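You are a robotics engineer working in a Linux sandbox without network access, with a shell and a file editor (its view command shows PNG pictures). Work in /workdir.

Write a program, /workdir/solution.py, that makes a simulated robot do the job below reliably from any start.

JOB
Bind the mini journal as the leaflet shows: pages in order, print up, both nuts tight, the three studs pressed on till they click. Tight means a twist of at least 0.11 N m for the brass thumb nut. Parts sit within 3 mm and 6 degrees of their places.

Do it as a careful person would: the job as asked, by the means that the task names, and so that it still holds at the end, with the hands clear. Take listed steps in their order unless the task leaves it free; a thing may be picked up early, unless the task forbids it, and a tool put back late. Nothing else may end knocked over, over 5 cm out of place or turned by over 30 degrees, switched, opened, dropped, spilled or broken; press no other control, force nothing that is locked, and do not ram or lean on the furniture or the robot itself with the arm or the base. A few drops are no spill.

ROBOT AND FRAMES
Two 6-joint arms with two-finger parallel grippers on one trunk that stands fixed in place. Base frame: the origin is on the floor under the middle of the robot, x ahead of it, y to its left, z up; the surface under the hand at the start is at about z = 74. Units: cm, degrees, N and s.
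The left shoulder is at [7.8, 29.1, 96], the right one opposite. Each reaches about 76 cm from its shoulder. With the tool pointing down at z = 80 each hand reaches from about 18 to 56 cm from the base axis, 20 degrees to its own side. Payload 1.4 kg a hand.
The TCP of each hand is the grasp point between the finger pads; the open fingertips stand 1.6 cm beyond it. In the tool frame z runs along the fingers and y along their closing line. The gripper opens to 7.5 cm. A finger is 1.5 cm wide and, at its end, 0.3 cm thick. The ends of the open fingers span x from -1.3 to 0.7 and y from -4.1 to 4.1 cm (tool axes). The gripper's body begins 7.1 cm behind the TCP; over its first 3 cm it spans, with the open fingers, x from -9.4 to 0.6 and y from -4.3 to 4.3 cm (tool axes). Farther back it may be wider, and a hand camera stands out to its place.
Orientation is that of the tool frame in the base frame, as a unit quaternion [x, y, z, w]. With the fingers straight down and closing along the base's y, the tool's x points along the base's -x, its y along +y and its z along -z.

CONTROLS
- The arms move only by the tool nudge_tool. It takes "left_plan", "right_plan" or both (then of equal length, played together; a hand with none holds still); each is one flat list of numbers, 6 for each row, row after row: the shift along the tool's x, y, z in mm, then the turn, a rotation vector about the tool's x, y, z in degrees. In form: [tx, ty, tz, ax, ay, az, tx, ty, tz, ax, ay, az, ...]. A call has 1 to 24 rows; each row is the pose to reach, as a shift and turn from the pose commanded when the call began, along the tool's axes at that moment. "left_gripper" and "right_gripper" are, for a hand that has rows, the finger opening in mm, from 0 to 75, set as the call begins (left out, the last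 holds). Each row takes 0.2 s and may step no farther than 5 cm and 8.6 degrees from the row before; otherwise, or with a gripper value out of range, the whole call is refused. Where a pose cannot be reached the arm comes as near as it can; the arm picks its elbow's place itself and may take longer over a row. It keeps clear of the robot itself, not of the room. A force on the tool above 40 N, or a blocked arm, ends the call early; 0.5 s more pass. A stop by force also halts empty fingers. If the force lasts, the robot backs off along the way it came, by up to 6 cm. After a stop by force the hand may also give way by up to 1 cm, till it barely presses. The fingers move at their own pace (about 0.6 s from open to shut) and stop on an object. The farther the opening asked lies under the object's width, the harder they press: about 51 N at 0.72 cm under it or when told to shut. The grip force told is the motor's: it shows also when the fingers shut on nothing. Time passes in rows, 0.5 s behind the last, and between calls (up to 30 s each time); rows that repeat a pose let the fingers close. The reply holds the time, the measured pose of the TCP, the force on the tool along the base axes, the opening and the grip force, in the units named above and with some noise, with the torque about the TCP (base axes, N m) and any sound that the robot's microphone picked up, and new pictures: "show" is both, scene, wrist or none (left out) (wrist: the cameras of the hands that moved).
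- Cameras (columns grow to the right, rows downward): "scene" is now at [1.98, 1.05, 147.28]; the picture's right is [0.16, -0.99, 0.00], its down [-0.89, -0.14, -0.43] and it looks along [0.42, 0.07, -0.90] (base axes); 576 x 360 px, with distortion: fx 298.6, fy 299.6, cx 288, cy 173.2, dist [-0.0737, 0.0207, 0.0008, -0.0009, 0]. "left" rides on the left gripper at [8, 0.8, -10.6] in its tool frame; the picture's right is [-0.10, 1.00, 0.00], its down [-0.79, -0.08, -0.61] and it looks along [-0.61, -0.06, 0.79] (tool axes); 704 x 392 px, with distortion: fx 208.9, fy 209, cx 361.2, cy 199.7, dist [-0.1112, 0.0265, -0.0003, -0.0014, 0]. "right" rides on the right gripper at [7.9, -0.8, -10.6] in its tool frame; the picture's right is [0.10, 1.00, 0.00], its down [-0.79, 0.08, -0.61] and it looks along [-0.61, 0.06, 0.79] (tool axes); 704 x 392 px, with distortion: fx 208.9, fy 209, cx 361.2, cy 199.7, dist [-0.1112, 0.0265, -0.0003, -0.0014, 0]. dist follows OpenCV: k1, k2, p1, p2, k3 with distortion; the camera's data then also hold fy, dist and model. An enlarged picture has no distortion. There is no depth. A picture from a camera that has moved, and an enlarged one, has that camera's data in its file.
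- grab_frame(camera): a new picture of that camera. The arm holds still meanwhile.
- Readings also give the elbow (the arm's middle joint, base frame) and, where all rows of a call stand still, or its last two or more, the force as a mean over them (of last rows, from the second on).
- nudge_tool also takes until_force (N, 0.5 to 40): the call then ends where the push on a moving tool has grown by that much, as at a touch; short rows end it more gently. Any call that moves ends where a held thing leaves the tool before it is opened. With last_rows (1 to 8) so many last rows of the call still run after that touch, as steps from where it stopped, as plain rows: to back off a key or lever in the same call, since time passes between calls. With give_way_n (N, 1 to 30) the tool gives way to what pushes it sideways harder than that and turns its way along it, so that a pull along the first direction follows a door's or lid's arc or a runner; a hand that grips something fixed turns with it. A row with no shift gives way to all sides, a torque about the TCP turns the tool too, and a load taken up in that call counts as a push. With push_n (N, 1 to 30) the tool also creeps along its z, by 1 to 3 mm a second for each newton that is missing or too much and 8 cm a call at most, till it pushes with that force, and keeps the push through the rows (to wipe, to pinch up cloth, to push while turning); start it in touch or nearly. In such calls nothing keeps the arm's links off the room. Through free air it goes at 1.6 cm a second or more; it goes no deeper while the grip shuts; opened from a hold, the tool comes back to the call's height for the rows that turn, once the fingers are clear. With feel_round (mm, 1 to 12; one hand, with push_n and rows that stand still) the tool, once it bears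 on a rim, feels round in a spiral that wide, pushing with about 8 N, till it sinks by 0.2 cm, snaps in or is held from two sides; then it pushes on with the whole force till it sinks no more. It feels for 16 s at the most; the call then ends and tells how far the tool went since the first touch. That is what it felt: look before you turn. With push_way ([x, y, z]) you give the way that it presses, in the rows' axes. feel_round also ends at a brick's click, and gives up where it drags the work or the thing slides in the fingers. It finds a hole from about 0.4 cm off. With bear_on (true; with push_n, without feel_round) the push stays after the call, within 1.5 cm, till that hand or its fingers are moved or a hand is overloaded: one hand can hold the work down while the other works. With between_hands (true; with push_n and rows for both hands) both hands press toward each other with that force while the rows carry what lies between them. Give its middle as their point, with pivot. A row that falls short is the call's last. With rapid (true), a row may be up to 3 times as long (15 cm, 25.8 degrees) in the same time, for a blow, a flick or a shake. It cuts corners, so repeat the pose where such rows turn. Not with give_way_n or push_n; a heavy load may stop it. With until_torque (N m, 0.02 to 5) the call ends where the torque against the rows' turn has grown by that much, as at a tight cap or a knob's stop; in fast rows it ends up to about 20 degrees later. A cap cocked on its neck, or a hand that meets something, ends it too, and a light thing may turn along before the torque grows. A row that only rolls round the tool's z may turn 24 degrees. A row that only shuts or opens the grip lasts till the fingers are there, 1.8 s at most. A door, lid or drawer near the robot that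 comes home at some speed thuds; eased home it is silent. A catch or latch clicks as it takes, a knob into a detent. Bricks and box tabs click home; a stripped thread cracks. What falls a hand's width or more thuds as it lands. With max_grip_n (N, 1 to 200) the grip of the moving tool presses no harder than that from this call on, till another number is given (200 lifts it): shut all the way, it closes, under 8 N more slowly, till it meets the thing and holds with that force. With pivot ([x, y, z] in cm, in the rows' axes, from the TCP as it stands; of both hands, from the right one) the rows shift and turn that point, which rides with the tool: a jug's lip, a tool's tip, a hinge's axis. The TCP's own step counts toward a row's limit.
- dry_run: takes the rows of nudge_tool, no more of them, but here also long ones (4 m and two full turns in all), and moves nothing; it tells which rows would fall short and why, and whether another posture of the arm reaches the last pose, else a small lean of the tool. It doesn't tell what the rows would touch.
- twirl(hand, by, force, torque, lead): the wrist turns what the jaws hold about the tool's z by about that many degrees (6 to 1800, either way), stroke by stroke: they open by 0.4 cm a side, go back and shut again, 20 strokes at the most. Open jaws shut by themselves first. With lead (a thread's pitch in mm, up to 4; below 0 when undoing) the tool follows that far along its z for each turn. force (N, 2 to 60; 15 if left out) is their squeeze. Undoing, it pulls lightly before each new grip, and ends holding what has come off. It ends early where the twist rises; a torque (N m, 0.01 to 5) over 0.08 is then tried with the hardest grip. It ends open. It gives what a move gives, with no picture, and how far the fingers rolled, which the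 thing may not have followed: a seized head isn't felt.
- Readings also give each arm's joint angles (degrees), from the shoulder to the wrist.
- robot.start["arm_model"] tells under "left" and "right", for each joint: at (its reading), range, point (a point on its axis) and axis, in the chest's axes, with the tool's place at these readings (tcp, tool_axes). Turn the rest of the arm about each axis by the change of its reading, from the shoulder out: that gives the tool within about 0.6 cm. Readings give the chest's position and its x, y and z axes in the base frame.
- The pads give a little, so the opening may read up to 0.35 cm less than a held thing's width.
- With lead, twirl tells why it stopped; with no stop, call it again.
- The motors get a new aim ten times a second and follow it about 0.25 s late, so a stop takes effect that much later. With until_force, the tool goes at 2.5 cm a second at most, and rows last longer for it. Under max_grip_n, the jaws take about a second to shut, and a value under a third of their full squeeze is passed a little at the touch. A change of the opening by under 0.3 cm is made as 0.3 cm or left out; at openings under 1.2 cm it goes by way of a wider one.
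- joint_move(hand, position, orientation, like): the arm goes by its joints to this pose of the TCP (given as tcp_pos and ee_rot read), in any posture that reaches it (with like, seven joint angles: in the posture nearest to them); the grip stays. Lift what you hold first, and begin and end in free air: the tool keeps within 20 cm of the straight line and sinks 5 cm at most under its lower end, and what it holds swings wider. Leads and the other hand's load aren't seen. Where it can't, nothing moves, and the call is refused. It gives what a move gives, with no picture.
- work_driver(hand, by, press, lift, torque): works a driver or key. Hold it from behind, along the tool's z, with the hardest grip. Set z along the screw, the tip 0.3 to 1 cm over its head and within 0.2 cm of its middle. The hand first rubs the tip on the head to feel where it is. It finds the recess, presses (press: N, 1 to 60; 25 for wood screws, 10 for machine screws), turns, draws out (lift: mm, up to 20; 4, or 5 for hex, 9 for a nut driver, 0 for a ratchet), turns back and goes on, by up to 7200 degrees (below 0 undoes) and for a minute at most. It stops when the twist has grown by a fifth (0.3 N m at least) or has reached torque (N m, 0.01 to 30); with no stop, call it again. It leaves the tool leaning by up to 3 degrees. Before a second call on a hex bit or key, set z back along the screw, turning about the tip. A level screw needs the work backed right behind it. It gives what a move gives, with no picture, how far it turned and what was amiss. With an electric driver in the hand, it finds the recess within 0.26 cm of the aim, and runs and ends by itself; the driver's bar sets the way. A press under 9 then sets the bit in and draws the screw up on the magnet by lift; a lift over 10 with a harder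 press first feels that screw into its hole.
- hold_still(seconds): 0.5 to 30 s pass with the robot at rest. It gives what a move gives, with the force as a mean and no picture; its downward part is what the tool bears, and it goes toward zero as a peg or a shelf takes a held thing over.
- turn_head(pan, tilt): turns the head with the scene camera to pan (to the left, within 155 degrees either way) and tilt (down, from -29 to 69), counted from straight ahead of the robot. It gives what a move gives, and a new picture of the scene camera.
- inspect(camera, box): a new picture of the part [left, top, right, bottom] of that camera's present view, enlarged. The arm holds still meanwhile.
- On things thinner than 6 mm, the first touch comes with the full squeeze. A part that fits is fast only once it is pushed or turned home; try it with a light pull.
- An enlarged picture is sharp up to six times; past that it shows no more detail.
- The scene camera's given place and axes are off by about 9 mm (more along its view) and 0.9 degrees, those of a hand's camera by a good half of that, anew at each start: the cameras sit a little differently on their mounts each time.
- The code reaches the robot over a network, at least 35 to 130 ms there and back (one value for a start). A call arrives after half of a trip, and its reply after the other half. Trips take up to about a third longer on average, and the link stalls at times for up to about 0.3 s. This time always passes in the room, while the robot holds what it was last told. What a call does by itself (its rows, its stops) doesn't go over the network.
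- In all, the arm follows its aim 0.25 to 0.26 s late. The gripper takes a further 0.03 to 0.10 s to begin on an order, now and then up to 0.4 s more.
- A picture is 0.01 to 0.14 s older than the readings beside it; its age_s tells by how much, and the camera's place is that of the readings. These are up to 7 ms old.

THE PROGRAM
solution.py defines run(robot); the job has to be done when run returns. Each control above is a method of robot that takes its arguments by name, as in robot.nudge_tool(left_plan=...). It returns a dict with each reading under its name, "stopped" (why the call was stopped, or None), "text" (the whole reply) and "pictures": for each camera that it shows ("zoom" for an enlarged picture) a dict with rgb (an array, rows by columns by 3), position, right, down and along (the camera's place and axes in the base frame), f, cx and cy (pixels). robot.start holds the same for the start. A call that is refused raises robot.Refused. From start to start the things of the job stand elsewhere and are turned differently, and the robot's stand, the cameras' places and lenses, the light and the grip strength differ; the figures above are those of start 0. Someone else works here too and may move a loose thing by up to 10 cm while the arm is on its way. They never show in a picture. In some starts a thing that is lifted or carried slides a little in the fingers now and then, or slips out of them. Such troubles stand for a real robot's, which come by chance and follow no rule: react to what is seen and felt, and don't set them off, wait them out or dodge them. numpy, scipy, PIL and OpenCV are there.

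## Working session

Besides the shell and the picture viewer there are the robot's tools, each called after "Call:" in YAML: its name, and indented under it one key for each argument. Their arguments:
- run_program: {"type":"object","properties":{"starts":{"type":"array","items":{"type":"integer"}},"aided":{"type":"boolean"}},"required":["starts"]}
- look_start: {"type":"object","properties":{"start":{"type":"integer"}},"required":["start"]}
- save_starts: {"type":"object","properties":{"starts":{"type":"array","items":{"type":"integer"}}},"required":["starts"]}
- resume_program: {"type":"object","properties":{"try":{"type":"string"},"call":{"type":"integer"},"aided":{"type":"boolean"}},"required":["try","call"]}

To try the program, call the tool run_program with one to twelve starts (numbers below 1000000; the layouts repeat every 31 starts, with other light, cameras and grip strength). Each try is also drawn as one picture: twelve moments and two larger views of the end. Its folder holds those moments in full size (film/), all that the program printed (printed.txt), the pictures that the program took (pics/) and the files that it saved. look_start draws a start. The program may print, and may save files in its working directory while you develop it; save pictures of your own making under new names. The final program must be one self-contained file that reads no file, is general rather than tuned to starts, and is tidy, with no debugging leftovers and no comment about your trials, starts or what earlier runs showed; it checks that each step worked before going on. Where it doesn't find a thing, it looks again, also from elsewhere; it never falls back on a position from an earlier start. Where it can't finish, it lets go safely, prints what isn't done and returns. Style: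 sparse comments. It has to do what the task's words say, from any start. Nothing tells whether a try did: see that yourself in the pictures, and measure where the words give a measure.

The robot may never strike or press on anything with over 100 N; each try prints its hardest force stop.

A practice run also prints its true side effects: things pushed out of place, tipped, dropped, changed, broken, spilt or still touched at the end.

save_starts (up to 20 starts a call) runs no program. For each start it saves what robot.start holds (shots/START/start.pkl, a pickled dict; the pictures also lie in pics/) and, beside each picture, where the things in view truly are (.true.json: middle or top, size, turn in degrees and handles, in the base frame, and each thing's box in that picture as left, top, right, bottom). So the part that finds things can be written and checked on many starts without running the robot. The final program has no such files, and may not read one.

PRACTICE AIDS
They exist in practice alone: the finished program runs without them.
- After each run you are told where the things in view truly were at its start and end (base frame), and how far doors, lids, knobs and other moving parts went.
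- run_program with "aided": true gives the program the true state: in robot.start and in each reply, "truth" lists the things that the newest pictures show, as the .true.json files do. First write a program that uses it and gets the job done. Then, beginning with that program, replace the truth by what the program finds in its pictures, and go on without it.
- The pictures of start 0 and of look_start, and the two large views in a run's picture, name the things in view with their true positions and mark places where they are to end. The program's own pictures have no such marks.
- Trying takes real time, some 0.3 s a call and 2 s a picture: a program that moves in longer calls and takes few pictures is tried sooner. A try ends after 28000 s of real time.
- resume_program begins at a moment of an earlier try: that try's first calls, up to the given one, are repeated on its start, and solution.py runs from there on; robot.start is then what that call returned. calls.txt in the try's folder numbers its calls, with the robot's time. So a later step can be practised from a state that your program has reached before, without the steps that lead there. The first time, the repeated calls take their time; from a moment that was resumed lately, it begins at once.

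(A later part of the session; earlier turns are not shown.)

```bash
cd /workdir && cat src/d_things.py src/g_room.py
```

```text
def tones(rgb, grey):
    return np.log((rgb + 8) / (grey + 8))


def circle(radius, z, count=40):
    a = np.arange(count) * 2 * np.pi / count
    return np.c_[radius * np.cos(a), radius * np.sin(a), np.full(count, z)]


def edges_near(view, uv, out, span, like=None):
    """The edges within span pixels of uv along out, where like falls if it is given, and their weights."""
    k = np.arange(-2 * span - 6, 2 * span + 7) / 2
    beside = np.array([[-1.3], [0], [1.3]]) * (out[:, ::-1] * [1, -1])[:, None, None]
    profile = view.sample(uv[:, None, None] + k[:, None, None] * out[:, None, None] + beside).mean(2)
    rise = norm(profile[:, 8:-4] - profile[:, 4:-8], axis=2) / view.grey.mean()
    score = np.sqrt(rise) * np.exp(-0.5 * (k[6:-6] / span) ** 2)
    if like is None:
        score *= 0.5 * (rise > 0.06)
    else:
        likes = like(profile)
        score *= likes[:, :-12] * (1.02 - likes[:, 12:])
    score = score[:, 1:-1] * (rise[:, 1:-1] >= rise[:, :-2]) * (rise[:, 1:-1] > rise[:, 2:])
    rows, i = np.arange(len(uv)), score.argmax(1)
    before, peak, after = rise[rows, i], rise[rows, i + 1], rise[rows, i + 2]
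    offset = k[i + 7] + 0.25 * (before - after) / np.minimum(before - 2 * peak + after, -1e-9)
    weight = np.minimum(score[rows, i] / 0.25, 1) * (score[rows, i] > 0.04) * view.inside(uv, span + 4)
    return uv + (offset * (weight > 0))[:, None] * out, weight


class Thing:
    """Something whose pose T is fitted to its edges in pictures.

    Its marks are, for each piece of edge: its point, how that may swell, the number of its edge,
    the way out of it in the picture, and the pixel and weight of the edge found there.
    """

    T = view = None
    refuted, failed, astray, certain = (), (), False, False

    def fit(self, views, prior, sigma, start=None):
        """The pose, and the share of its edges that the pictures bear out."""
        T = prior if start is None else start
        for reach, noise, give in ((0.4, 3.5, 0.2), (0.3, 2.0, 0.2), (0.18, 1.1, 0.6), (0.11, 0.6, 1), (0.09, 0.5, 1)):
            spans = [int(np.clip(reach * view.f[0] / norm(T[:3, 3] - view.T[:3, 3]), 3, 25)) for view in views]
            marks = [self.marks(view, T, span, reach < 0.15) for view, span in zip(views, spans)]
            edge, weight = (np.concatenate([m[i] for m in marks]) for i in (2, 5))
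            swells = np.ones(marks[0][1].shape[2])

            def misses(step):
                pose = moved(T, step[:6])
                return np.concatenate([((view.project(carry(pose, points + swell @ step[6:])) - found) * out).sum(1)
                                       for view, (points, swell, _, out, found, _) in zip(views, marks)]) / noise

            step = best_step(misses, 0.7 * weight, np.r_[gap(T, prior), 0 * swells], np.r_[sigma, give * swells])
            good = (np.abs(misses(step)) < 2.8) & (weight > 0)
            T = moved(T, step[:6])
        counts = np.bincount(edge, minlength=6)
        self.shares = np.where(counts > 0, np.bincount(edge, good, 6) / np.maximum(counts, 1), np.nan)
        return T, self.sureness()

    def find(self, views, prior, sigma, *wider, hidden=0.0):
        """The pose within sigma of prior or, where the pictures speak against that, within a wider spread.

        hidden is the share of its edges that isn't expected to show.
        """
        T, sureness = self.fit(views, prior, sigma)
        for spread in wider:
            strained = norm(gap(T, prior) / sigma) > 4.5
            if sureness < 0.85 * (1 - hidden) or strained:
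                fits = [self.fit(views, prior, spread, start) for start in [T] + self.search(views, prior, spread)]
                best = max(fits, key=lambda fit: fit[1])
                if strained or best[1] > sureness + 0.07:
                    (T, sureness), sigma = best, spread
        self.sure = sureness
        if sureness < self.least_sure * (1 - hidden):
            raise Trouble(f"the {self.name} isn't where it was expected")
        return T


class Sheet(Thing):
    """A page, the cover or the strip. Its frame lies in the middle of its top, y toward the spine."""

    least_sure = 0.45

    def __init__(self, name, width, length, colour, thickness=0.16, margin=0.9):
        self.name, self.width, self.length, self.thickness = name, width, length, thickness
        self.colour, self.spare = np.array(colour), 0.04
        self.holes = np.array([[x, width / 2 - margin, 0] for x in (-POST_X, POST_X)])
        self.shell = np.array([[x * length / 2, y * width / 2, 0] for x in (-1, 1) for y in (-1, 1)])
        xs = np.linspace(0.4 - length / 2, length / 2 - 0.4, 30)
        ys = np.linspace(0.35 - width / 2, width / 2 - 0.35, int(3 * width) + 2)
        edges = [(np.array([[x, s * width / 2, 0] for x in xs]), np.tile([0, s, 0], (len(xs), 1))) for s in (-1, 1)]
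        edges += [(np.array([[s * length / 2, y, 0] for y in ys]), np.tile([s, 0, 0], (len(ys), 1))) for s in (-1, 1)]
        edges += [(hole + circle(0.3, 0, 16), -circle(1, 0, 16)) for hole in self.holes]
        self.points, self.normals = (np.vstack(a) for a in zip(*edges))
        self.edge = np.concatenate([[i] * len(e[0]) for i, e in enumerate(edges)])
        sides, along = np.eye(6)[self.edge, :4], np.where(self.edge < 2, *(self.points[:, :2] / self.shell[-1, :2]).T)
        vague = 0.025 if thickness < 0.2 else 0.06
        self.swell = self.normals[:, :, None] * np.c_[vague * sides, vague / 2 * sides * along[:, None], 0.03 * (self.edge > 3)][:, None]
        self.face = np.array([[x, y, 0] for x in 0.9 * xs for y in np.linspace(-0.3, 0.3, 5) * width])
        self.underside = np.vstack([self.face, self.points]) - thickness * UP

    def like(self, tone, colour=None):
        """How well tones match its colour, from 0 to 1, with allowance for shade."""
        colour = self.colour if colour is None else colour
        light = tone.mean(-1) - colour.mean()
        vivid = norm(colour - colour.mean())
        hue = norm(tone - colour - light[..., None], axis=-1) / (0.05 + 0.25 * vivid)
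        return np.exp(-0.5 * hue ** 2 - 0.5 * (light / (np.where(light < 0, 0.5, 0.2) + 0.6 * vivid)) ** 2)

    def marks(self, view, T, span, fine):
        seen = tones(view.sample(view.project(carry(T, self.face))), view.grey)
        seen = np.median(seen - seen.mean(1, keepdims=True), 0) + np.percentile(seen.mean(1), 75)
        colour = seen if self.like(seen) > 0.3 else self.colour
        points, normals = carry(T, self.points), self.normals @ T[:3, :3].T
        uv = view.project(points)
        out = unit(view.project(points + 0.02 * np.cross(T[:3, 2], normals)) - uv)[:, ::-1] * [1, -1]
        out *= np.sign((out * (view.project(points + 0.02 * normals) - uv)).sum(1, keepdims=True))
        found = edges_near(view, uv, out, span, lambda rgb: self.like(tones(rgb, view.grey), colour))
        return self.points, self.swell, self.edge, out, *found

    def matcher(self, views):
        """A function that tells, for steps from a pose, how well its outline there frames its colour, to that reach."""
        likes = [cv2.GaussianBlur(self.like(tones(view.rgb, view.grey)).astype(np.float32), (0, 0), 1.5) for view in views]

        def match(T, steps, reach):
            depth = np.where(self.edge < 4, min(reach, self.width / 3), min(reach, 0.25))[:, None] * self.normals
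            local = np.vstack([(self.points - depth)[::2], (self.points + depth)[::2], self.face[::7]]) @ T[:3, :3].T
            points = np.einsum("nij,kj->nki", turn(steps[:, 3:]), local) + T[:3, 3] + steps[:, None, :3]
            seen = np.mean([view.sample(view.project(points), like) for view, like in zip(views, likes)], axis=0)
            inner, outer, face = (part.mean(1) for part in np.split(seen, np.array([1, 2]) * len(depth[::2]), axis=1))
            return inner - outer + max(reach - 0.5, 0) * (face - outer)

        return match

    def home_in(self, match, T, spread):
        """Scatters poses about T, ever closer about those that match best."""
        random, mean, spread = np.random.default_rng(0), np.zeros(6), np.array(spread, float)
        for reach in (0.7, 0.55, 0.4, 0.3, 0.2, 0.14):
            steps = mean + spread * random.standard_normal((600, 6))
            best = steps[np.argsort(-match(T, steps, reach))[:25]]
            mean, spread = best.mean(0), 0.15 * spread + best.std(0)
        return moved(T, best[0])

    def search(self, views, T, spread):
        T = self.home_in(self.matcher(views), T, spread)
        return [T @ frame([x, 0, 0]) for x in (0, -0.3, 0.3)]

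    def size_up(self, views, place, others):
        """Finds how it lies, flat or leaning, within some 10 cm of place."""
        match, fits, start = self.matcher(views), [], frame(place * [1, 1, 0])
        steps = np.random.default_rng(0).standard_normal((8000, 6)) * [5, 5, 0, 22, 14, 22]
        below = np.einsum("nij,kj->nki", turn(steps[:, 3:]), self.underside[::7]) + start[:3, 3] + steps[:, None, :3]
        steps[:, 2] = (surface(below.reshape(-1, 3) + TABLE_Z * UP, others).reshape(len(steps), -1) - below[..., 2]).max(1)
        scores = match(start, steps, 1.0)
        for _ in range(6):
            step = steps[scores.argmax()]
            scores[norm((steps - step) / [2, 2, 2, 25, 15, 20], axis=1) < 1.3] = -9
            T = self.home_in(match, self.home_in(match, moved(start, step), [1, 1, 1, 15, 10, 12]), [0.4, 0.4, 0.4, 6, 3, 3])
            for pose in (T, T @ frame([0, 0, 0], turn([0, 0, 180]))):
                pose, sureness = self.fit(views, pose, [0.5, 0.5, 0.5, 5, 5, 5])
                fits.append((sureness + match(pose, np.zeros((1, 6)), 0.3)[0], sureness, pose))
        self.fits = sorted(fits, key=lambda fit: -fit[0])  #D
        score, sureness, T = max(fits, key=lambda fit: fit[0])
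        if score < 0.8 or sureness < self.least_sure:
            raise Trouble(f"the {self.name} isn't where it was expected")
        return T

    def sureness(self):
        return self.shares.mean()

    def spot(self, views, others):
        """How well, up to about 1, and where its colour best fills its outline. Places on the jig count less."""
        xs, ys, spots = lattice(*BENCH, 0.25)
        near = lattice([-7, -7], [7, 7], 0.25)[2]
        half, best, pose = self.shell[-1, :2], 0, None
        places = [(RAIL_Z, 1.6 * ~within(spots, JIG_HALF + [1.5, 0.5])), (BOARD_Z + 1, 0.55 * within(spots, JIG_HALF + 7))]
        for view, (level, weight) in itertools.product(views, places):
            for place in self.refuted:
                weight = weight * np.where(norm(spots - place[:2], axis=-1) < 6, 0.4, 1)
            plan = view.plan(level, xs, ys)
            like = (weight * self.like(tones(plan, view.grey))).astype(np.float32)
            for yaw in range(-90, 90, 6):
                local = near @ turn([0, 0, yaw])[:2, :2]
                inside, around = within(local, half - 0.1), within(local, half + 1.2) & ~within(local, half + 0.3)
                score = cv2.filter2D(like, -1, inside / inside.sum(), borderType=cv2.BORDER_CONSTANT)
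                score -= cv2.filter2D(like + ~plan.any(-1), -1, around / around.sum(), borderType=cv2.BORDER_REPLICATE)
                i, j = np.unravel_index(score.argmax(), score.shape)
                if score[i, j] > best:
                    best, pose = score[i, j], frame([xs[i], ys[j], level + self.thickness], turn([0, 0, yaw]))
        return best, pose

    def top_at(self, points, margin=0.0):
        local = carry(inv(self.T), points)
        return within(local, self.shell[-1, :2] + margin) * (points[:, 2] - local[:, 2])


class Round(Thing):
    """A nut, stud, post or peg. Its frame lies in its middle, z along its axis toward its top.

    shape lists the rings (radius, z) that make its outline, lines the rings that show on its ends,
    bores the ends (z) that show a dark hole.
    """

    least_sure = 0.35

    def __init__(self, name, hue, shape, lines=(), bores=()):
        self.name, self.hue, self.bores = name, np.array(hue) - 1 / 3, bores
        self.lines = [*lines, *[(0.26, z) for z in bores]]
        self.shell = self.underside = np.vstack([circle(*ring) for ring in shape])
        self.radius, self.height = self.shell[:, 0].max(), np.ptp(self.shell[:, 2])
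        self.width = 2 * self.radius
        self.waist = np.linspace(*[z for radius, z in shape if radius == self.radius], 9)[:, None] * UP
        self.clicked = False

    def like(self, rgb, grey, faintest=0.3):
        """How well pixels match its hue, from 0 to 1, whatever their brightness."""
        c = rgb / grey
        c = (c - c.mean(-1, keepdims=True)) / (c.sum(-1, keepdims=True) + 0.15)
        share = c @ self.hue / (self.hue @ self.hue)
        off = norm(c - share[..., None] * self.hue, axis=-1) / norm(self.hue) / np.maximum(share, 0.3)
        return np.clip((share - faintest) / 0.33, 0, 1) * np.exp(-(off / 0.4) ** 4)

    def blob(self, rgb, grey, radius, faintest=0.28):
        """Its hue against the background's, with the glare and the holes within; radius is its own in pixels."""
        small, large = (cv2.getStructuringElement(cv2.MORPH_ELLIPSE, (2 * int(k * radius) + 1,) * 2) for k in (0.5, 1.7))
        like, light = self.like(rgb, grey, faintest).astype(np.float32), rgb.mean(-1) + 1
        behind = cv2.morphologyEx(like, cv2.MORPH_OPEN, large)
        like = (like - behind) / np.maximum(1 - behind, 0.4)
        glare = light / np.maximum(cv2.morphologyEx(light, cv2.MORPH_OPEN, large), 1.3 * grey.mean())
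        glare = np.clip(6 * (glare - 1.25), 0, 1).astype(np.float32) * cv2.dilate(like, small, iterations=3)
        return cv2.morphologyEx(np.maximum(like, glare * (rgb.max(-1) > 225)), cv2.MORPH_CLOSE, small)

    def outline(self, view, T, count=60):
        """Points on the part of its outline that is in sight, and the ways out of it in the picture."""
        uv = view.project(carry(T, self.shell))
        hull = cv2.convexHull(uv.astype(np.float32), returnPoints=False)[:, 0]
        hull = np.r_[hull, hull[0]]
        sides = np.diff(uv[hull], axis=0)
        run = np.r_[0, np.cumsum(norm(sides, axis=1))]
        at = (np.arange(count) + 0.5) / count * run[-1]
        points = np.stack([np.interp(at, run, c) for c in self.shell[hull].T], 1)
        shown = in_sight(view, carry(T, points))
        shown |= shown.sum() < 15
        return points[shown], unit(sides[np.searchsorted(run, at) - 1][shown, ::-1] * [1, -1])

    def marks(self, view, T, span, fine):
        points, out = self.outline(view, T)
        found = edges_near(view, view.project(carry(T, points)), out, span, lambda rgb: self.like(rgb, view.grey))
        marks, eye = [(points, np.zeros(len(out), int), out, *found)], unit(carry(inv(T), view.T[:3, 3]))
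        for i, (radius, z) in enumerate(self.lines, 1):
            points = circle(radius, z, int(16 + 20 * radius))
            if fine and eye[2] * np.sign(z) > 0.25 and in_sight(view, carry(T, points)).mean() > 0.6:
                uv = view.project(carry(T, points))
                out = unit((np.roll(uv, 1, 0) - np.roll(uv, -1, 0))[:, ::-1] * [1, -1])
                found, weight = edges_near(view, uv, out, max(span // 2, 2))
                marks.append((points, np.full(len(out), i), out, found, weight * in_sight(view, carry(T, points))))
        points, *rest = (np.concatenate(a) for a in zip(*marks))
        return points, points[:, :, None] * 0.03, *rest

    def sureness(self):
        return self.shares[0]

    def matcher(self, view, place):
        """A function that shifts a pose near place, level and within reach, to where its outline best holds the blob.

        It also gives how well that is, in areas of its end.
        """
        scale = 14 * norm(place - view.T[:3, 3]) / view.f[0] / self.radius
        corner = view.project(place) - 60 / scale
        M = np.c_[scale * np.eye(2), -scale * corner]
        crop = cv2.warpAffine(cv2.GaussianBlur(view.rgb, (0, 0), 0.4 / scale), M, (120, 120))
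        votes = 2 * self.blob(crop, view.grey, 14) - 1

        def match(T, reach):
            mask = np.zeros((120, 120), np.uint8)
            uv = (view.project(carry(T, self.outline(view, T)[0])) - corner) * scale
            cv2.fillConvexPoly(mask, np.round(16 * uv).astype(np.int32), 1, shift=4)
            n = int(14 * reach / self.radius)
            score = cv2.matchTemplate(np.pad(votes, n, constant_values=-1), mask.astype(np.float32), cv2.TM_CCORR)
            shift = np.array(np.unravel_index(score.argmax(), score.shape))[::-1] - n
            return frame(view.on_level(view.project(T[:3, 3]) + shift / scale, T[2, 3]), T[:3, :3]), score.max() / 616

        return match

    def search(self, views, T, spread):
        return [self.matcher(views[0], T[:3, 3])(T, 3 * spread[0])[0]]

    def bore_shows(self, view, T):
        """Above 0 where the holes that face the camera are seen dark, below 0 where they are missing."""
        eye, shows = unit(carry(inv(T), view.T[:3, 3])), 0
        for z in self.bores:
            hole, face = carry(T, circle(0.12, z)), carry(T, circle(0.45, z))
            dark, light = (np.median(view.sample(view.project(ring)).max(-1)) for ring in (hole, face))
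            facing = np.clip(eye[2] * np.sign(z) / 0.2 - 0.7, 0, 1) * in_sight(view, hole).mean()
            shows += facing * np.clip(0.7 - dark / (light + 5), -0.3, 0.3)
        return shows

    def size_up(self, views, place, others):
        """Finds how it lies near place: upright, upside down, leaning or on its side, and on what."""
        matchers = [self.matcher(view, place) for view in views]
        pixel, fits = views[-1].project(matchers[-1](frame(place), 2.2)[0][:3, 3]), []
        lies = [(0, 0), (180, 0), *itertools.product((45, 90, 135), range(0, 360, 30))]
        for level, (tipped, way) in itertools.product({TABLE_Z, MAT_Z, *surface(place + circle(1, 0, 6), others)}, lies):
            R = turn([0, 0, way]) @ turn([0, tipped, 0])
            T = matchers[-1](frame(views[-1].on_level(pixel, level - (self.shell @ R[2]).min()), R), 0.6)[0]
            under = surface(T[:3, 3] + circle(0.8 if tipped % 90 else 0.35, 0, 6), others)
            if np.abs(under - level).min() > 0.05 or (tipped % 90 and np.ptp(under) < 0.3):
                continue
            give, poses, score = 12 if tipped % 180 else 0.1, [], 0
            for view, match in zip(views, matchers):
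                pose, sureness = self.fit([view], T, [0.4, 0.4, 0.02 + give / 80, give, give, give], match(T, 0.4)[0])
                score += match(pose, 0)[1] + self.bore_shows(view, pose) + sureness + 0.7 * np.nansum(self.shares[1:] - 0.55)
                poses.append(pose[:3, 2:])
            odd = 0.1 * (tipped > 0) + 0.2 * (12 < tilt(pose) % 90 < 78) + abs(headroom(carry(pose, self.shell), others, margin=-0.2))
            fits.append((score / len(views) - odd - 0.6 * norm(np.ptp(poses, axis=0)), sureness, pose))
        self.fits = sorted(fits, key=lambda fit: -fit[0])  #D
        score, sureness, T = max(fits, key=lambda fit: fit[0], default=(0, 0, None))
        if score < 0.5 or sureness < self.least_sure:
            raise Trouble(f"the {self.name} isn't where it was expected")
        self.certain = all(rival < score - 0.6 for rival, _, pose in fits if pose[:3, 2] @ T[:3, 2] < 0.9)
        return T

    def spot(self, views, others):
        """How well, up to 1, and where a disc of its hue stands out best. Places behind known things count less."""
        xs, ys, spots = lattice(*BENCH, 0.15)
        away = norm(lattice([-2.4, -2.4], [2.4, 2.4], 0.15)[2], axis=-1)
        disc, ring = away < self.radius, np.abs(away - self.radius - 0.9) < 0.4
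        best, pose = 0, None
        for view in views:
            plan = view.plan(MAT_Z + 0.6, xs, ys)
            blob = self.blob(plan, view.grey, self.radius / 0.15, 0.18)
            rays = np.dstack([spots, np.full(blob.shape, MAT_Z + 0.6)])[blob > 0] - view.T[:3, 3]
            for z in (75.0, 75.6, 77, 78, 80):
                at = view.T[:3, 3] + rays * (z - view.T[2, 3]) / rays[:, 2:]
                known = surface(at, others) >= z if z == 75.0 else known | (surface(at, others) >= z)
            blob[blob > 0] *= np.where(known, 0.45, 1)
            score = cv2.filter2D(blob, -1, disc / disc.sum()) - 2 * cv2.filter2D(blob + ~plan.any(-1), -1, ring / ring.sum())
            score *= within(spots - BENCH.mean(0), np.ptp(BENCH, axis=0) / 2 - 2)
            for place in [*self.refuted, *(other.T[:3, 3] for other in others if isinstance(other, Round))]:
                score *= 1 - 0.7 * (norm(spots - place[:2], axis=-1) < 1.5)
            i, j = np.unravel_index(score.argmax(), score.shape)
            if score[i, j] > best:
                pixel = view.project([xs[i], ys[j], MAT_Z + 0.6])
                places = [view.on_level(pixel, level + self.height / 2) for level in (MAT_Z, TABLE_Z)]
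                best, pose = score[i, j], frame(places[0] if within(places[0], MAT_HALF) else places[1])
        return best, pose

    def top_at(self, points, margin=0.0):
        return (norm(points[:, :2] - self.T[:2, 3], axis=1) < self.radius + 0.1 + margin) * carry(self.T, self.shell)[:, 2].max()


BRASS = (0.52, 0.37, 0.11)
POST = Round("post", BRASS, [(0.25, -0.5), (0.25, 0.35), (0.15, 0.5)], [(0.15, 0.5)])
PEG = Round("peg", BRASS, [(0.22, -0.18), (0.22, 0.09), (0.15, 0.18)], [(0.15, 0.18)])


def binding_order():
    """As the leaflet shows; the colours are logarithms against the mat's grey."""
    return [Sheet("red page", 5.6, 11.0, (0.57, -0.30, -0.45)),
            Sheet("yellow page", 5.45, 10.44, (0.72, 0.59, -0.28)),
            Sheet("blue page", 5.6, 11.0, (-0.18, 0.15, 0.53)),
            Sheet("brown page", 5.53, 10.63, (0.32, -0.01, -0.42), thickness=0.3),
            Sheet("pink page", 5.6, 11.0, (0.72, 0.35, 0.43)),
            Sheet("green page", 5.4, 10.2, (0.01, 0.38, -0.17)),
            Sheet("orange page", 5.56, 10.83, (0.69, 0.23, -0.53)),
            Sheet("purple page", 5.46, 10.45, (0.24, -0.12, 0.32)),
            Sheet("teal page", 5.6, 11.0, (-0.47, 0.21, 0.24)),
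            Sheet("cover", 5.75, 11.15, (0.73, 0.69, 0.57), thickness=0.24, margin=0.97),
            Sheet("spine strip", 1.8, 11.2, (-0.38, -0.56, -0.66))]


def nuts():
    shape = [(0.68, -0.7), (0.89, -0.2), (0.89, 0.7)]
    return [Round(f"{place} nut", BRASS, shape, shape[::2], [-0.7, 0.7]) for place in ("near", "far")]


def studs():
    """From the near peg to the far one, as the leaflet shows."""
    kinds = [("blue stud", 0.75, (0.22, 0.28, 0.5)), ("green stud", 0.85, (0.21, 0.49, 0.3)), ("red stud", 0.95, (0.61, 0.22, 0.17))]
    return [Round(name, hue, [(r - 0.05, -0.45), (r, -0.4), (r, 0.33), (r - 0.12, 0.45)], [(r - 0.22, 0.45)], [-0.45])
            for name, r, hue in kinds]


def ground(points, margin=0.12):
    """The height of the fixed things under points: table, mat, rails, jig and the leaflet behind them."""
    points = np.asarray(points)
    x, y = points[..., 0], points[..., 1]
    rail = (np.abs(np.abs(np.abs(x) - 7.5) - 2.7) < 0.3 + margin) & (np.abs(y) > 9.9 - margin)
    rail &= (y < 36 + margin) & (y > np.where(x < 0, -26.9, -34.4) - margin)
    kinds = [(x > 19.5 + (points[..., 2] - TABLE_Z) / 2) & (np.abs(y + 4) < 29),
             np.hypot(np.abs(x) - POST_X, y - POST_Y) < 0.25 + margin, within(points, np.array([6.3, 3.5]) + margin),
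             within(points, JIG_HALF + margin), rail, within(points, MAT_HALF + margin)]
    return np.select(kinds, [105, POST_Z, BOARD_Z, 75.9, RAIL_Z, MAT_Z], TABLE_Z)


def surface(points, others, margin=0.12):
    """The height of the fixed things and the others, all widened by margin, under points."""
    return np.max([ground(points, margin)] + [thing.top_at(points, margin) for thing in others], 0)


def in_sight(view, points):
    """Which points aren't hidden behind the mat's edge."""
    eye = view.T[:3, 3]
    return (points[:, 2] > MAT_Z - 0.1) | ~within(eye + (points - eye) * (MAT_Z - eye[2]) / (points[:, 2:] - eye[2]), MAT_HALF)


def finger_points(*openings):
    grid = itertools.product(openings, (0, 0.3, 0.7, 1.3, 2.5), np.linspace(0, 1, 5), (-1, 1), (0, 1))
    opening, rise, across, side, out = np.array(list(grid)).T
    return np.c_[PAD - across * (2 * PAD + rise), side * (opening / 2 + out * (0.35 + 0.22 * rise)), REACH - rise]


def headroom(points, others, margin=0.12):
    """How far the lowest of the points stays above the fixed things and the others."""
    return (points[:, 2] - surface(points, others, margin)).min()


def crossing_lift(points, floor):
    """How far points have to be raised to pass over floor, and higher over the jig."""
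    away = norm(np.maximum(np.abs(points[:, :2]) - [8.5, 6.0], 0), axis=1)
    return max((np.maximum(floor, POST_Z + 2.2 - away) - points[:, 2]).max(), 0)


def pinch(lean, yaw, low, shift=0.0):
    """The tool's pose about a point: the fingers' ends shift beyond it, their lowest corner low above it."""
    R = tool([0, 0, 0], lean, yaw)
    place = turn([0, 0, yaw]) @ [shift, 0, low + PAD * abs(np.sin(np.radians(lean)))]
    return frame(place - carry(R, [0, 0, REACH]), R[:3, :3])


def easing(bend):
    """The cost of working with the elbow this straight: the straighter, the less precise."""
    return max(60 - bend, 0) / 10


def lowest(T):
    return carry(T, [[PAD, 0, REACH], [-PAD, 0, REACH]])[:, 2].min()


def on_pads(points):
    """The share of points, in the tool's frame, that lie well within the finger pads."""
    x, rise = points[:, 0], REACH - points[:, 2]
    return np.clip(np.min([PAD - x, rise, (x + PAD + rise) * 0.7], axis=0) / 0.2, 0, 1).mean()
```

```bash
cd /workdir && cat src/h_bench.py src/i_sheets.py
```

```text
PARKED = np.array([24.0, 40.0, 100.0])
SWEEP = [(13, -5), (13, 5), (0, 0), (-12, 0), (5, -24), (5, 24)]
HELD, SLIPPED = [0.02, 0.02, 0.02, 0.2, 0.2, 0.2], [0.5, 0.3, 0.4, 3, 6, 3]


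class Bench:
    """What is known of the things on the bench, and the moves that all steps share. One hand works at a time."""

    def __init__(self, robot):
        self.robot = robot
        self.hands = [Hand(robot, side) for side in ("left", "right")]
        self.sheets, self.nuts, self.studs = binding_order(), nuts(), studs()
        self.things, self.done = self.sheets + self.nuts + self.studs, []
        self.hand = self.load = self.hold = self.span = self.source = self.trouble = None
        self.board = np.eye(4)
        self.head_turns = [(0, 58), (8, 64), (-8, 53)]

    def others(self, thing):
        return [other for other in self.things if other is not thing and other.T is not None]

    def level(self, count):
        """The top of the stack with that many sheets on it."""
        return BOARD_Z + sum(sheet.thickness for sheet in self.sheets[:count])

    def prepare(self):
        for hand in self.hands:
            hand.travel(tool(PARKED * [1, hand.sign, 1]), lambda T: 0, opening=7.5)
            hand.sync()
        view = self.survey()[0]
        R = turn([0, 0, heading((view.T @ inv(view.told))[:3, 0])])
        for hand in self.hands:
            hand.world = frame((view.T[:3, 3] - R @ view.told[:3, 3]) * [1, 1, 0], R)
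        for hand in sorted(self.hands, key=lambda hand: -norm(hand.shoulder[:2])):
            self.use(hand)
            self.calibrate()

    def head_views(self):
        pan, tilt = self.head_turns[0]
        self.head_turns.append(self.head_turns.pop(0))
        whole = View(self.robot.turn_head(pan=pan, tilt=tilt)["pictures"]["scene"])
        world, views = inv(find_mat(whole)), []
        for y in (0, 28, -28):
            uv = whole.project([[x, y + dy, MAT_Z] for x in BENCH[:, 0] for dy in (-17, 17)], world @ whole.told)
            box = np.clip([uv.min(0), uv.max(0)], 0, whole.size).astype(int).ravel().tolist()
            view = View(self.robot.inspect(camera="scene", box=box)["pictures"]["zoom"])
            view.T = world @ view.told
            views.append(locate(view, 1.0, 2.0))
            world = view.T @ inv(view.told)
        return views

    def survey(self):
        """Looks over the bench from the head for all that is still loose."""
        self.park()
        for _ in range(6):
            try:
                views = self.head_views()
                break
            except Trouble:
                continue
        else:
            raise Trouble("the mat doesn't show")
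        for thing in self.things:
            if thing not in self.done:
                score, T = thing.spot(views, self.others(thing))
                say("   spot", thing.name, score, T[:3, 3] if score else None) if score < 0.85 or thing.T is None and self.done else 0  #D
                if score > 0.6 and (thing.T is None or norm(T[:2, 3] - thing.T[:2, 3]) > 2):
                    thing.T, thing.view, thing.astray = T, None, bool(self.done)
        return views

    def search(self, thing):
        """Looks for a thing from the head and, while it doesn't show clearly, from the hands."""
        views, thing.astray = self.survey(), True
        for x, y in SWEEP:
            if thing.T is not None:
                return
            self.use(self.nearest_hand([x, y]))
            self.cross(self.vantage(np.array([x, y, 92.0])))
            views.append(self.hand.look([[x + dx, y + dy, MAT_Z] for dx in (-8, 8) for dy in (-14, 14)]))
            score, T = thing.spot(views[-1:], self.others(thing))
            say("   sweep", x, y, score, T[:3, 3] if score else None)  #D
            thing.T = T if score > 0.6 else None
        score, T = thing.spot(views, self.others(thing))
        if score < 0.25:
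            thing.refuted = ()
            raise Trouble(f"the {thing.name} is nowhere to be seen")
        thing.T = T

    def calibrate(self):
        """Finds the camera's place on the hand and the hand's over the mat, and checks both on the posts."""
        hand, tips = self.hand, [[PAD, y, TIP] for y in (-4.8, 4.8)]
        views = [hand.picture(carry(hand.pose, tips), 100)]
        for x, y, z in ((-9, 7, 89), (-11, 12, 91), (-7, 4, 88), (-12, 1, 90)):
            hand.forget()
            try:
                self.cross(self.vantage([x, y * hand.sign, z]))
                views.append(hand.picture(carry(hand.pose, tips), 100))
                hand.fingertips(views)
                hand.look([x + 4, y * hand.sign, MAT_Z])
                self.cross(self.vantage([-2, POST_Y, 86]))
                if self.measure_posts(hand.look([0, POST_Y, BOARD_Z])):
                    return
            except Trouble as trouble:
                say("calibrate", trouble)  #D
                continue
        raise Trouble(f"the {hand.side} hand can't find its place over the mat")

    def vantage(self, point):
        """The pose at point, or as near to it as will do, from which the camera looks on."""
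        for back, lean in ((0, 0), (0, 10), (0, 20), (3, 20), (3, 30), (6, 30), (9, 30), (12, 30)):
            yaw = self.hand.bearing(point) * min(back / 6, 1)
            goal = tool(point - turn([0, 0, self.hand.bearing(point)])[:, 0] * back, lean, yaw)
            if self.hand.elbow(goal) > 35:
                return goal
        raise Trouble("a place to look from is out of reach")

    def measure_posts(self, view):
        """Follows the back board's play in the jig. Tells whether the posts show where they should."""
        places = [self.board @ frame([x, POST_Y, POST_Z - 0.5]) for x in (-POST_X, POST_X)]
        fits = [POST.fit([view], T, [0.2, 0.2, 0.01, 0.1, 0.1, 0.1]) for T in places]
        shifts = np.array([gap(T, place)[:3] for (T, _), place in zip(fits, places)])
        say("posts", fits[0][0][:2, 3], fits[1][0][:2, 3], fits[0][1], fits[1][1], view.support)  #D
        if np.ptp(shifts[:, 0]) > 0.12:
            shifts[:, 0] = min(shifts[:, 0], key=abs)
        if min(sureness for _, sureness in fits) < 0.5 or np.abs(shifts).max() > 0.3:
            return False
        near, far = shifts + [T[:3, 3] for T in places]
        R = turn([0, 0, heading(far - near)])
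        self.board = frame(((near + far) / 2 - R @ [0, POST_Y, 0]) * [1, 1, 0], R)
        return True

    def park(self):
        if self.hand is not None:
            self.cross(self.hand.world @ tool(PARKED * [1, self.hand.sign, 1]))
            self.hand = None

    def nearest_hand(self, place):
        return min(self.hands, key=lambda hand: norm(hand.shoulder[:2] - place[:2]) - 8 * (hand is self.hand))

    def use(self, hand):
        if hand is not self.hand:
            self.park()
            self.hand = hand

    def cross(self, goal, opening=None):
        """Goes to goal over everything on the bench, low with a load so that a slip does no harm."""
        hand = self.hand
        points = np.vstack([finger_points(max(hand.width, opening or 0)), hand.body])
        if self.load is not None:
            points = np.vstack([points, carry(self.hold, self.load.shell)])
        floor = 81.0 if self.load is None else 78.5
        hand.travel(goal, lambda T: max(crossing_lift(carry(T, points), floor), hand.trunk_lift(T)), opening=opening)

    def see(self, thing, T):
        view = self.hand.look(carry(T, 1.2 * thing.shell))
        self.support = view.support  #D
        return [view if isinstance(thing, Sheet) else self.hand.picture(T[:3, 3], 120)]

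    def grasp(self, thing, width, force):
        if not -0.6 < self.hand.grip(0, force) - width < 0.35:
            raise Trouble(f"the fingers missed the {thing.name}")
        self.load, self.hold, self.span, self.source = thing, inv(self.hand.pose) @ thing.T, width, self.hand.pose
        self.hold[1, 3], thing.T, thing.view = 0, None, None

    def watch(self, sigma=HELD):
        """Sees where the load sits in the fingers now, and gives its pose."""
        if self.hand.width < self.span - 0.6:
            raise Trouble(f"the {self.load.name} slipped out")
        views = self.see(self.load, self.hand.pose @ self.hold)
        T = self.load.find(views, self.hand.pose @ self.hold, sigma, SLIPPED, hidden=0.45 * isinstance(self.load, Round))
        say("   watch", T[:3, 3], "slip", gap(T, self.hand.pose @ self.hold), self.load.sure, self.support)  #D
        self.hold = inv(self.hand.pose) @ T
        return T

    def line_up(self, entry, points, tolerance, height):
        """Brings the load to where a dip by height takes these points of it to their places at entry."""
        hand = self.hand
        for _ in range(8):
            self.watch()
            way = hand.dip_way()[0]
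            goal = moved(entry @ inv(self.hold), -height * way)
            measure = gauge(carry(entry, points), tolerance, goal[:3, 3]) @ (np.eye(6) + np.outer(way, np.eye(6)[2]))
            measure, miss = np.vstack([measure, np.diag([0, 0, 3, 0.4, 0.4, 0.1])[2:]]), gap(goal, hand.pose)
            say("   line", measure @ miss, hand.q[2])  #D
            if norm(measure @ miss) < 1.2:
                return
            if norm(miss[:3]) > 0.6:
                hand.go(goal, pace=0.7)
            else:
                hand.settle(goal, measure, 4)
        self.watch()

    def let_go(self, T, extra=0.9):
        thing, self.load = self.load, None
        thing.T = T
        self.hand.grip(self.span + extra)
        self.hand.go(raised(self.hand.pose, 4), slack=9)

    def set_down(self, goal):
        """Takes the tool to goal, or as near to it as the load and the fingers leave room for, and lets go."""
        hand, thing = self.hand, self.load
        self.cross(raised(goal, 1.2))
        with contextlib.suppress(Trouble):
            self.watch()
        points = np.vstack([carry(self.hold, thing.underside), finger_points(self.span, self.span + 0.9)])
        goal = raised(goal, 0.12 - headroom(carry(goal, points), self.others(thing)))
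        hand.go(raised(goal, 0.1), pace=0.5)
        hand.look(goal[:3, 3])
        hand.settle(goal, np.diag(1 / np.array([0.5, 0.5, 0.15, 2, 2, 4])), 5)
        say("   set down", (hand.pose @ self.hold)[:3, 3], tilt(hand.pose @ self.hold), gap(goal, hand.pose))  #D
        self.let_go(raised(hand.pose @ self.hold, -0.15))

    def closed_tips(self, point):
        """Brings the shut fingers to just above point, leaning as far as the reach asks for."""
        ways = [(hand, frame(point) @ pinch(lean, 0, 0, PAD * np.sin(np.radians(lean)))) for hand in self.hands for lean in range(0, 45, 5)]
        hand, goal = min(ways, key=lambda way: 10 * easing(way[0].elbow(way[1])) + 180 - tilt(way[1]) + 10 * (way[0] is not self.hand))
        self.use(hand)
        self.cross(raised(goal, 2), opening=0)
        hand.look(point)
        hand.go(raised(goal, 0.8), pace=0.7)
        hand.look(point)
        hand.settle(moved(goal, -0.8 * hand.dip_way()[0]), np.diag(1 / np.array([0.15, 0.15, 0.2, 3, 3, 5])), 6)


LANE_X, LOW, HIGH = -13.5, 79.2, 83.1


def rail_stops(bench, sheet):
    """Free places on the rails, the nearest to the jig first."""
    spots = lattice(*np.outer([-1, 1], sheet.shell[-1, :2] + [0.6, 2.2]), 0.5)[2].reshape(-1, 2)
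    spots, others = np.c_[spots, np.full(len(spots), 0.2)], bench.others(sheet)
    places = [frame([x, side * y, RAIL_Z + sheet.thickness]) for y in np.arange(10.5 + sheet.width / 2, 35 - sheet.width / 2, 1.5)
              for x in (-7.5, 7.5) for side in (-1, 1)]
    return [T for T in places if (ground(carry(T, sheet.shell * [0.5, 1, 1])) == RAIL_Z).all()
            and max(other.top_at(carry(T, spots)).max() for other in others) == 0]


def lying_under(bench, sheet):
    """The loose sheets that it lies on."""
    points = carry(sheet.T, sheet.underside)
    return [other for other in bench.others(sheet) if isinstance(other, Sheet) and other not in bench.done
            and (np.abs(other.top_at(points) - points[:, 2]) < 0.12).mean() > 0.3]


def sheet_grip(bench, sheet, source, target):
    """The cost, hand and grip of the easiest way to carry a sheet. Leaning and a stretched arm cost precision."""
    best, others = (np.inf, None, None), bench.others(sheet)
    fingers = finger_points(*sheet.width + np.array([-0.2, 0.9, 1.9]))
    for lean, shift in itertools.product([*range(0, 50, 5), -10, -20], (0, -1.5, 1.5, -2.5, 2.5)):
        cost = abs(lean) / 10 + shift ** 2 / 3
        if cost >= best[0]:
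            continue
        room = headroom(carry(source @ pinch(lean, 0, -sheet.thickness, shift), fingers), others)
        grip = pinch(lean, 0, -sheet.thickness - np.clip(room, 0, 0.3), shift)
        for hand in bench.hands if room > -0.13 else ():
            bend = hand.elbow(target @ grip)
            total = cost + easing(bend) + 2 * (room < 0.4) + 20 * max(-room - 0.04, 0)
            if bend > 25 and total < best[0] and headroom(carry(source @ grip, hand.body), others) > 0.3:
                if all(hand.elbow(raised(T @ grip, up)) > 26 for T, up in ((source, 0), (source, 4), (target, 3))):
                    best = total, hand, grip
    return best


def sheet_route(bench, sheet, seat):
    """The hand, if any, the grip and, where the sheet is better taken anew on the way, a stop on the rails."""
    cost, hand, grip = sheet_grip(bench, sheet, sheet.T, seat)
    cost += 20 * bool(lying_under(bench, sheet))
    best, stops = (cost - 0.6, hand, grip, None), rail_stops(bench, sheet) if cost > 2.7 else []
    for stop in stops[::1 + 2 * (len(stops) // 20)]:
        onward = sheet_grip(bench, sheet, stop, seat)[0]
        if onward < best[0]:
            cost, hand, grip = sheet_grip(bench, sheet, sheet.T, stop)
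            if onward + 0.1 * cost < best[0]:
                best = onward + 0.1 * cost, hand, grip, stop
    say("==", sheet.name, best[0], *(["no way"] if best[1] is None else [best[1].side, "lean", tilt(best[2] @ frame([0, 0, 0], DOWN)), best[2][:3, 3], None if best[3] is None else best[3][:2, 3]]))  #D
    return best[1:]


def overlook_sheet(bench, sheet):
    """Looks from two sides for a sheet that fell or was moved."""
    place, views = np.r_[sheet.T[:2, 3], RAIL_Z], []
    sheet.T, sheet.astray, sheet.refuted = None, False, (*sheet.refuted, place)
    bench.use(bench.nearest_hand(place))
    for side in (-6, 6):
        bench.cross(bench.vantage(place + [0, side, 13]), opening=7.5)
        views.append(bench.hand.look(place + circle(11, 0, 8)))
    sheet.T, sheet.refuted = sheet.size_up(views, place, bench.others(sheet)), ()
    say("   found", sheet.T[:3, 3], angles(sheet.T[:3, :3]), [round(float(f[0]), 2) for f in sheet.fits[:4]], sheet.fits[0][1], bench.robot.truth(sheet.name.replace("cover", "rose")))  #D


def see_lying(bench, sheet):
    """Measures the sheet's pose. Gives how far it is from where it was thought to be."""
    before, sheet.astray = sheet.T, True
    views = bench.see(sheet, before)
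    T = sheet.find(views, before, [0.5, 0.5, 0.3, 3, 3, 4], [1.2, 1.2, 0.6, 5, 5, 8])
    say("   lying", T[:3, 3], angles(T[:3, :3]), sheet.sure, bench.support)  #D
    flat = frame(T[:3, 3], turn([0, 0, heading(T[:3, 0])]))
    room = headroom(carry(flat, sheet.underside), bench.others(sheet), margin=0)
    if abs(room) < 0.35 and tilt(T) < 3.5:
        T = sheet.find(views, raised(flat, -room), *[[0.4, 0.4, 0.02, 0.1, 0.1, 3]] * 2)
    sheet.T, sheet.astray = T, False
    return norm(gap(T, before) * [1, 1, 4, 0.2, 0.2, 0.1])


def take_sheet(bench, sheet, grip):
    """Pinches the sheet by its long edges, unless it doesn't lie as planned.

    Where it lies flush on something, the fingertips feel for that or, if that is a loose sheet, stay just above it.
    """
    hand, flush = bench.hand, lowest(grip) > -sheet.thickness - 0.1
    bench.cross(raised(sheet.T @ grip, 2.5), opening=sheet.width + 1.9)
    hand.sync()
    if see_lying(bench, sheet) > 1:
        return False
    hand.go(raised(sheet.T @ grip, 0.3 if flush else 0.1), pace=1.5)
    if see_lying(bench, sheet) > 1:
        return False
    if not flush:
        hand.settle(sheet.T @ grip, np.diag(1 / np.array([0.5, 0.25, 0.12, 1.2, 2, 1.5])))
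    elif lying_under(bench, sheet):
        goal = raised(sheet.T @ grip, sheet.spare - sheet.thickness - lowest(grip))
        hand.settle(goal, np.diag(1 / np.array([0.6, 0.4, 0.04, 0.5, 3, 2.5])), 16)
        say("   shallow", sheet.spare, gap(hand.pose, goal))  #D
        sheet.spare -= 0.05
    else:
        hand.settle(raised(sheet.T @ grip, 0.3), np.diag(1 / np.array([0.5, 0.25, 0.12, 0.5, 2, 1.5])))
        hand.lower(0.5)
        say("   touch", gap(hand.pose, sheet.T @ grip), hand.reply[hand.side + "_contact_force"])  #D
    bench.grasp(sheet, sheet.width, 12)
    T = bench.watch([0.3, 0.3, 0.04, 0.25, 0.25, 2])
    say("   took", hand.width, "depth", T[2, 3] - sheet.thickness - lowest(hand.pose))  #D
    return True


def check_left_behind(bench, sheet, other):
    """Sees that the other, on which the sheet lay, has stayed. If not, it came along and lies under it again."""
    bench.cross(bench.vantage(other.T[:3, 3] + 7 * UP), opening=7.5)
    try:
        see_lying(bench, other)
    except Trouble:
        say("   came along", other.name)  #D
        other.T = frame([*sheet.T[:2, 3], RAIL_Z + other.thickness], turn([0, 0, heading(sheet.T[:3, 0])]))
        sheet.T, sheet.spare, other.astray = raised(other.T, sheet.thickness), sheet.spare + 0.11, False


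def way_in(sheet, T):
    """The points by which a sheet comes from the jig's near end to above T, clear of the posts."""
    x, y = T[:2, 3]
    if not within(T[:3, 3], [12, 9]):
        return [(LANE_X, np.clip(y, -9.5, 9.5), LOW), (x, y, LOW)]
    lane = min(y, POST_Y - 0.6 - sheet.width / 2) if abs(y) < 3 else y
    return [(LANE_X, lane, HIGH), (x, lane, HIGH), (x, y, HIGH)]


def carry_sheet(bench, goal):
    """Takes the sheet to above goal, low and over the jig only lengthwise: a slip then leaves it print up."""
    hand, start = bench.hand, bench.hand.pose @ bench.hold
    out, home = way_in(bench.load, start)[::-1], way_in(bench.load, goal)
    points = [out[0], home[-1]] if out[-1] == home[0] and out[0][2] == LOW else out + home
    poses = [frame(point, (goal if i else start)[:3, :3]) @ inv(bench.hold) for i, point in enumerate(points)]
    poses = [raised(T, hand.trunk_lift(T)) for T in poses]
    kept = [T for T in poses[1:-1] if hand.elbow(T)]
    if len(kept) == len(poses) - 2:
        hand.go(*poses, slack=1.5)
    else:
        say("   no lane", [hand.elbow(T) for T in poses])  #D
        bench.cross(poses[-1])


def thread_sheet(bench, sheet, seat):
    """Puts the sheet's holes over the posts and lowers it onto the stack."""
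    hand, level = bench.hand, seat[2, 3] - sheet.thickness
    entry = raised(seat, POST_Z - 0.1 - level)
    for _ in range(4):
        bench.line_up(entry, sheet.holes, [0.08, 0.08, 0.22], 0.55)
        hand.lower(min((hand.pose @ bench.hold)[2, 3] - entry[2, 3] + 0.45, lowest(hand.pose) - level - 0.1))
        off = carry(bench.watch(), sheet.holes) - carry(entry, sheet.holes)
        say("   dip", off.ravel(), hand.reply[hand.side + "_contact_force"])  #D
        if off[:, 2].max() < -0.15 and norm(off[:, :2], axis=1).max() < 0.22:
            break
        hand.go(raised(hand.pose, 1.3), pace=0.7)
    else:
        raise Trouble(f"the {sheet.name} doesn't go onto the posts")
    drop = min(lowest(hand.pose), (hand.pose @ bench.hold)[2, 3] - sheet.thickness) - level - 0.15
    hand.go(moved(hand.pose, np.r_[-off.mean(0)[:2], -drop, 0, 0, 0]), pace=0.5, learn=False)
    bench.let_go(seat)


def rub(bench, point, level, ways):
    """Lays the shut fingertips on point, not under level, and draws them along the ways. Gives how high they end."""
    bench.closed_tips(point)
    hand = bench.hand
    hand.lower(lowest(hand.pose) - level + 0.15)
    say("   rub", point, lowest(hand.pose) - level, hand.reply[hand.side + "_contact_force"])  #D
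    start = hand.aim
    shares = np.linspace(0, 1, 5)[1:, None]
    steps = np.vstack([a + shares * (b - a) for a, b in zip(np.vstack([0 * UP, ways]), np.array(ways, float))])
    hand.send([moved(start, np.r_[step, 0, 0, 0]) for step in steps], give_way_n=30)
    if not np.any(ways[-1]):
        hand.lower(lowest(hand.pose) - level + 0.15)
    height = lowest(hand.pose) - level
    say("   rubbed", height, hand.reply[hand.side + "_contact_force"])  #D
    hand.go(raised(hand.pose, 4), slack=9, opening=7)
    return height


def rub_down(bench, sheet, seat):
    """Frees a sheet that hangs on the posts' ledges. Tells whether it was felt to lie on the stack."""
    ways = [(-0.6, -0.6, 0), (0.6, 0.6, 0), (-0.6, 0.6, 0), (0.6, -0.6, 0), (0, 0, 0)]
    return rub(bench, carry(sheet.T, sheet.holes.mean(0)), seat[2, 3], ways) < 0.12


def draw_out(bench, sheet):
    """Draws a sheet that can't be pinched down its slope or, where it lies flat, away from the jig."""
    normal, middle = sheet.T[:3, 2], sheet.T[:3, 3]
    way = unit(normal * normal[2] - UP) if tilt(sheet.T) > 8 else unit(middle * [1, 1, 0])
    point, sheet.astray = middle - 0.25 * sheet.width * way, True
    rub(bench, point, point[2] - 0.15, [2.0 * way])


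def on_posts(sheet, seat):
    holes = carry(sheet.T, sheet.holes)
    return norm((holes - carry(seat, sheet.holes))[:, :2], axis=1).max() < 0.28 and holes[:, 2].max() < POST_Z + 0.35


def see_laid(bench, sheet, seat):
    """How far above its seat the sheet is seen on the posts."""
    views, sheet.astray = bench.see(sheet, seat), True
    sheet.T = sheet.find(views, seat, [0.1, 0.1, 0.03, 0.3, 0.3, 1], [0.04, 0.04, 0.7, 6, 6, 0.6])
    sheet.astray = not on_posts(sheet, seat) or sheet.sure < 0.6
    bench.measure_posts(views[0])
    say("   laid", (carry(sheet.T, sheet.holes) - carry(seat, sheet.holes)).ravel(), angles(sheet.T[:3, :3]), sheet.sure, bench.support, bench.robot.truth(sheet.name.replace("cover", "rose")))  #D
    return np.inf if sheet.astray else carry(sheet.T, sheet.holes)[:, 2].max() - seat[2, 3]


def bind_sheet(bench, sheet):
    """One move toward binding the sheet. Tells whether it now lies on the stack."""
    seat = bench.board @ frame([0, POST_Y - sheet.holes[0, 1], bench.level(bench.sheets.index(sheet) + 1)])
    if sheet.astray:
        overlook_sheet(bench, sheet)
    if on_posts(sheet, seat):
        felt = rub_down(bench, sheet, seat)
        bound = see_laid(bench, sheet, seat) < (1.0 if seat[2, 3] > LEDGE_Z - 0.15 else 0.3) and felt
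    else:
        hand, grip, stop = sheet_route(bench, sheet, seat)
        if hand is None:
            return draw_out(bench, sheet)
        bench.use(hand)
        under = lying_under(bench, sheet)
        if not take_sheet(bench, sheet, grip):
            return False
        carry_sheet(bench, seat if stop is None else stop)
        if stop is not None:
            bench.set_down(stop @ inv(bench.hold))
            for other in under:
                check_left_behind(bench, sheet, other)
            return False
        thread_sheet(bench, sheet, seat)
        bound = see_laid(bench, sheet, seat) < 0.2 and seat[2, 3] < LEDGE_Z - 0.15
    if bound:
        sheet.T = seat
    return bound
```

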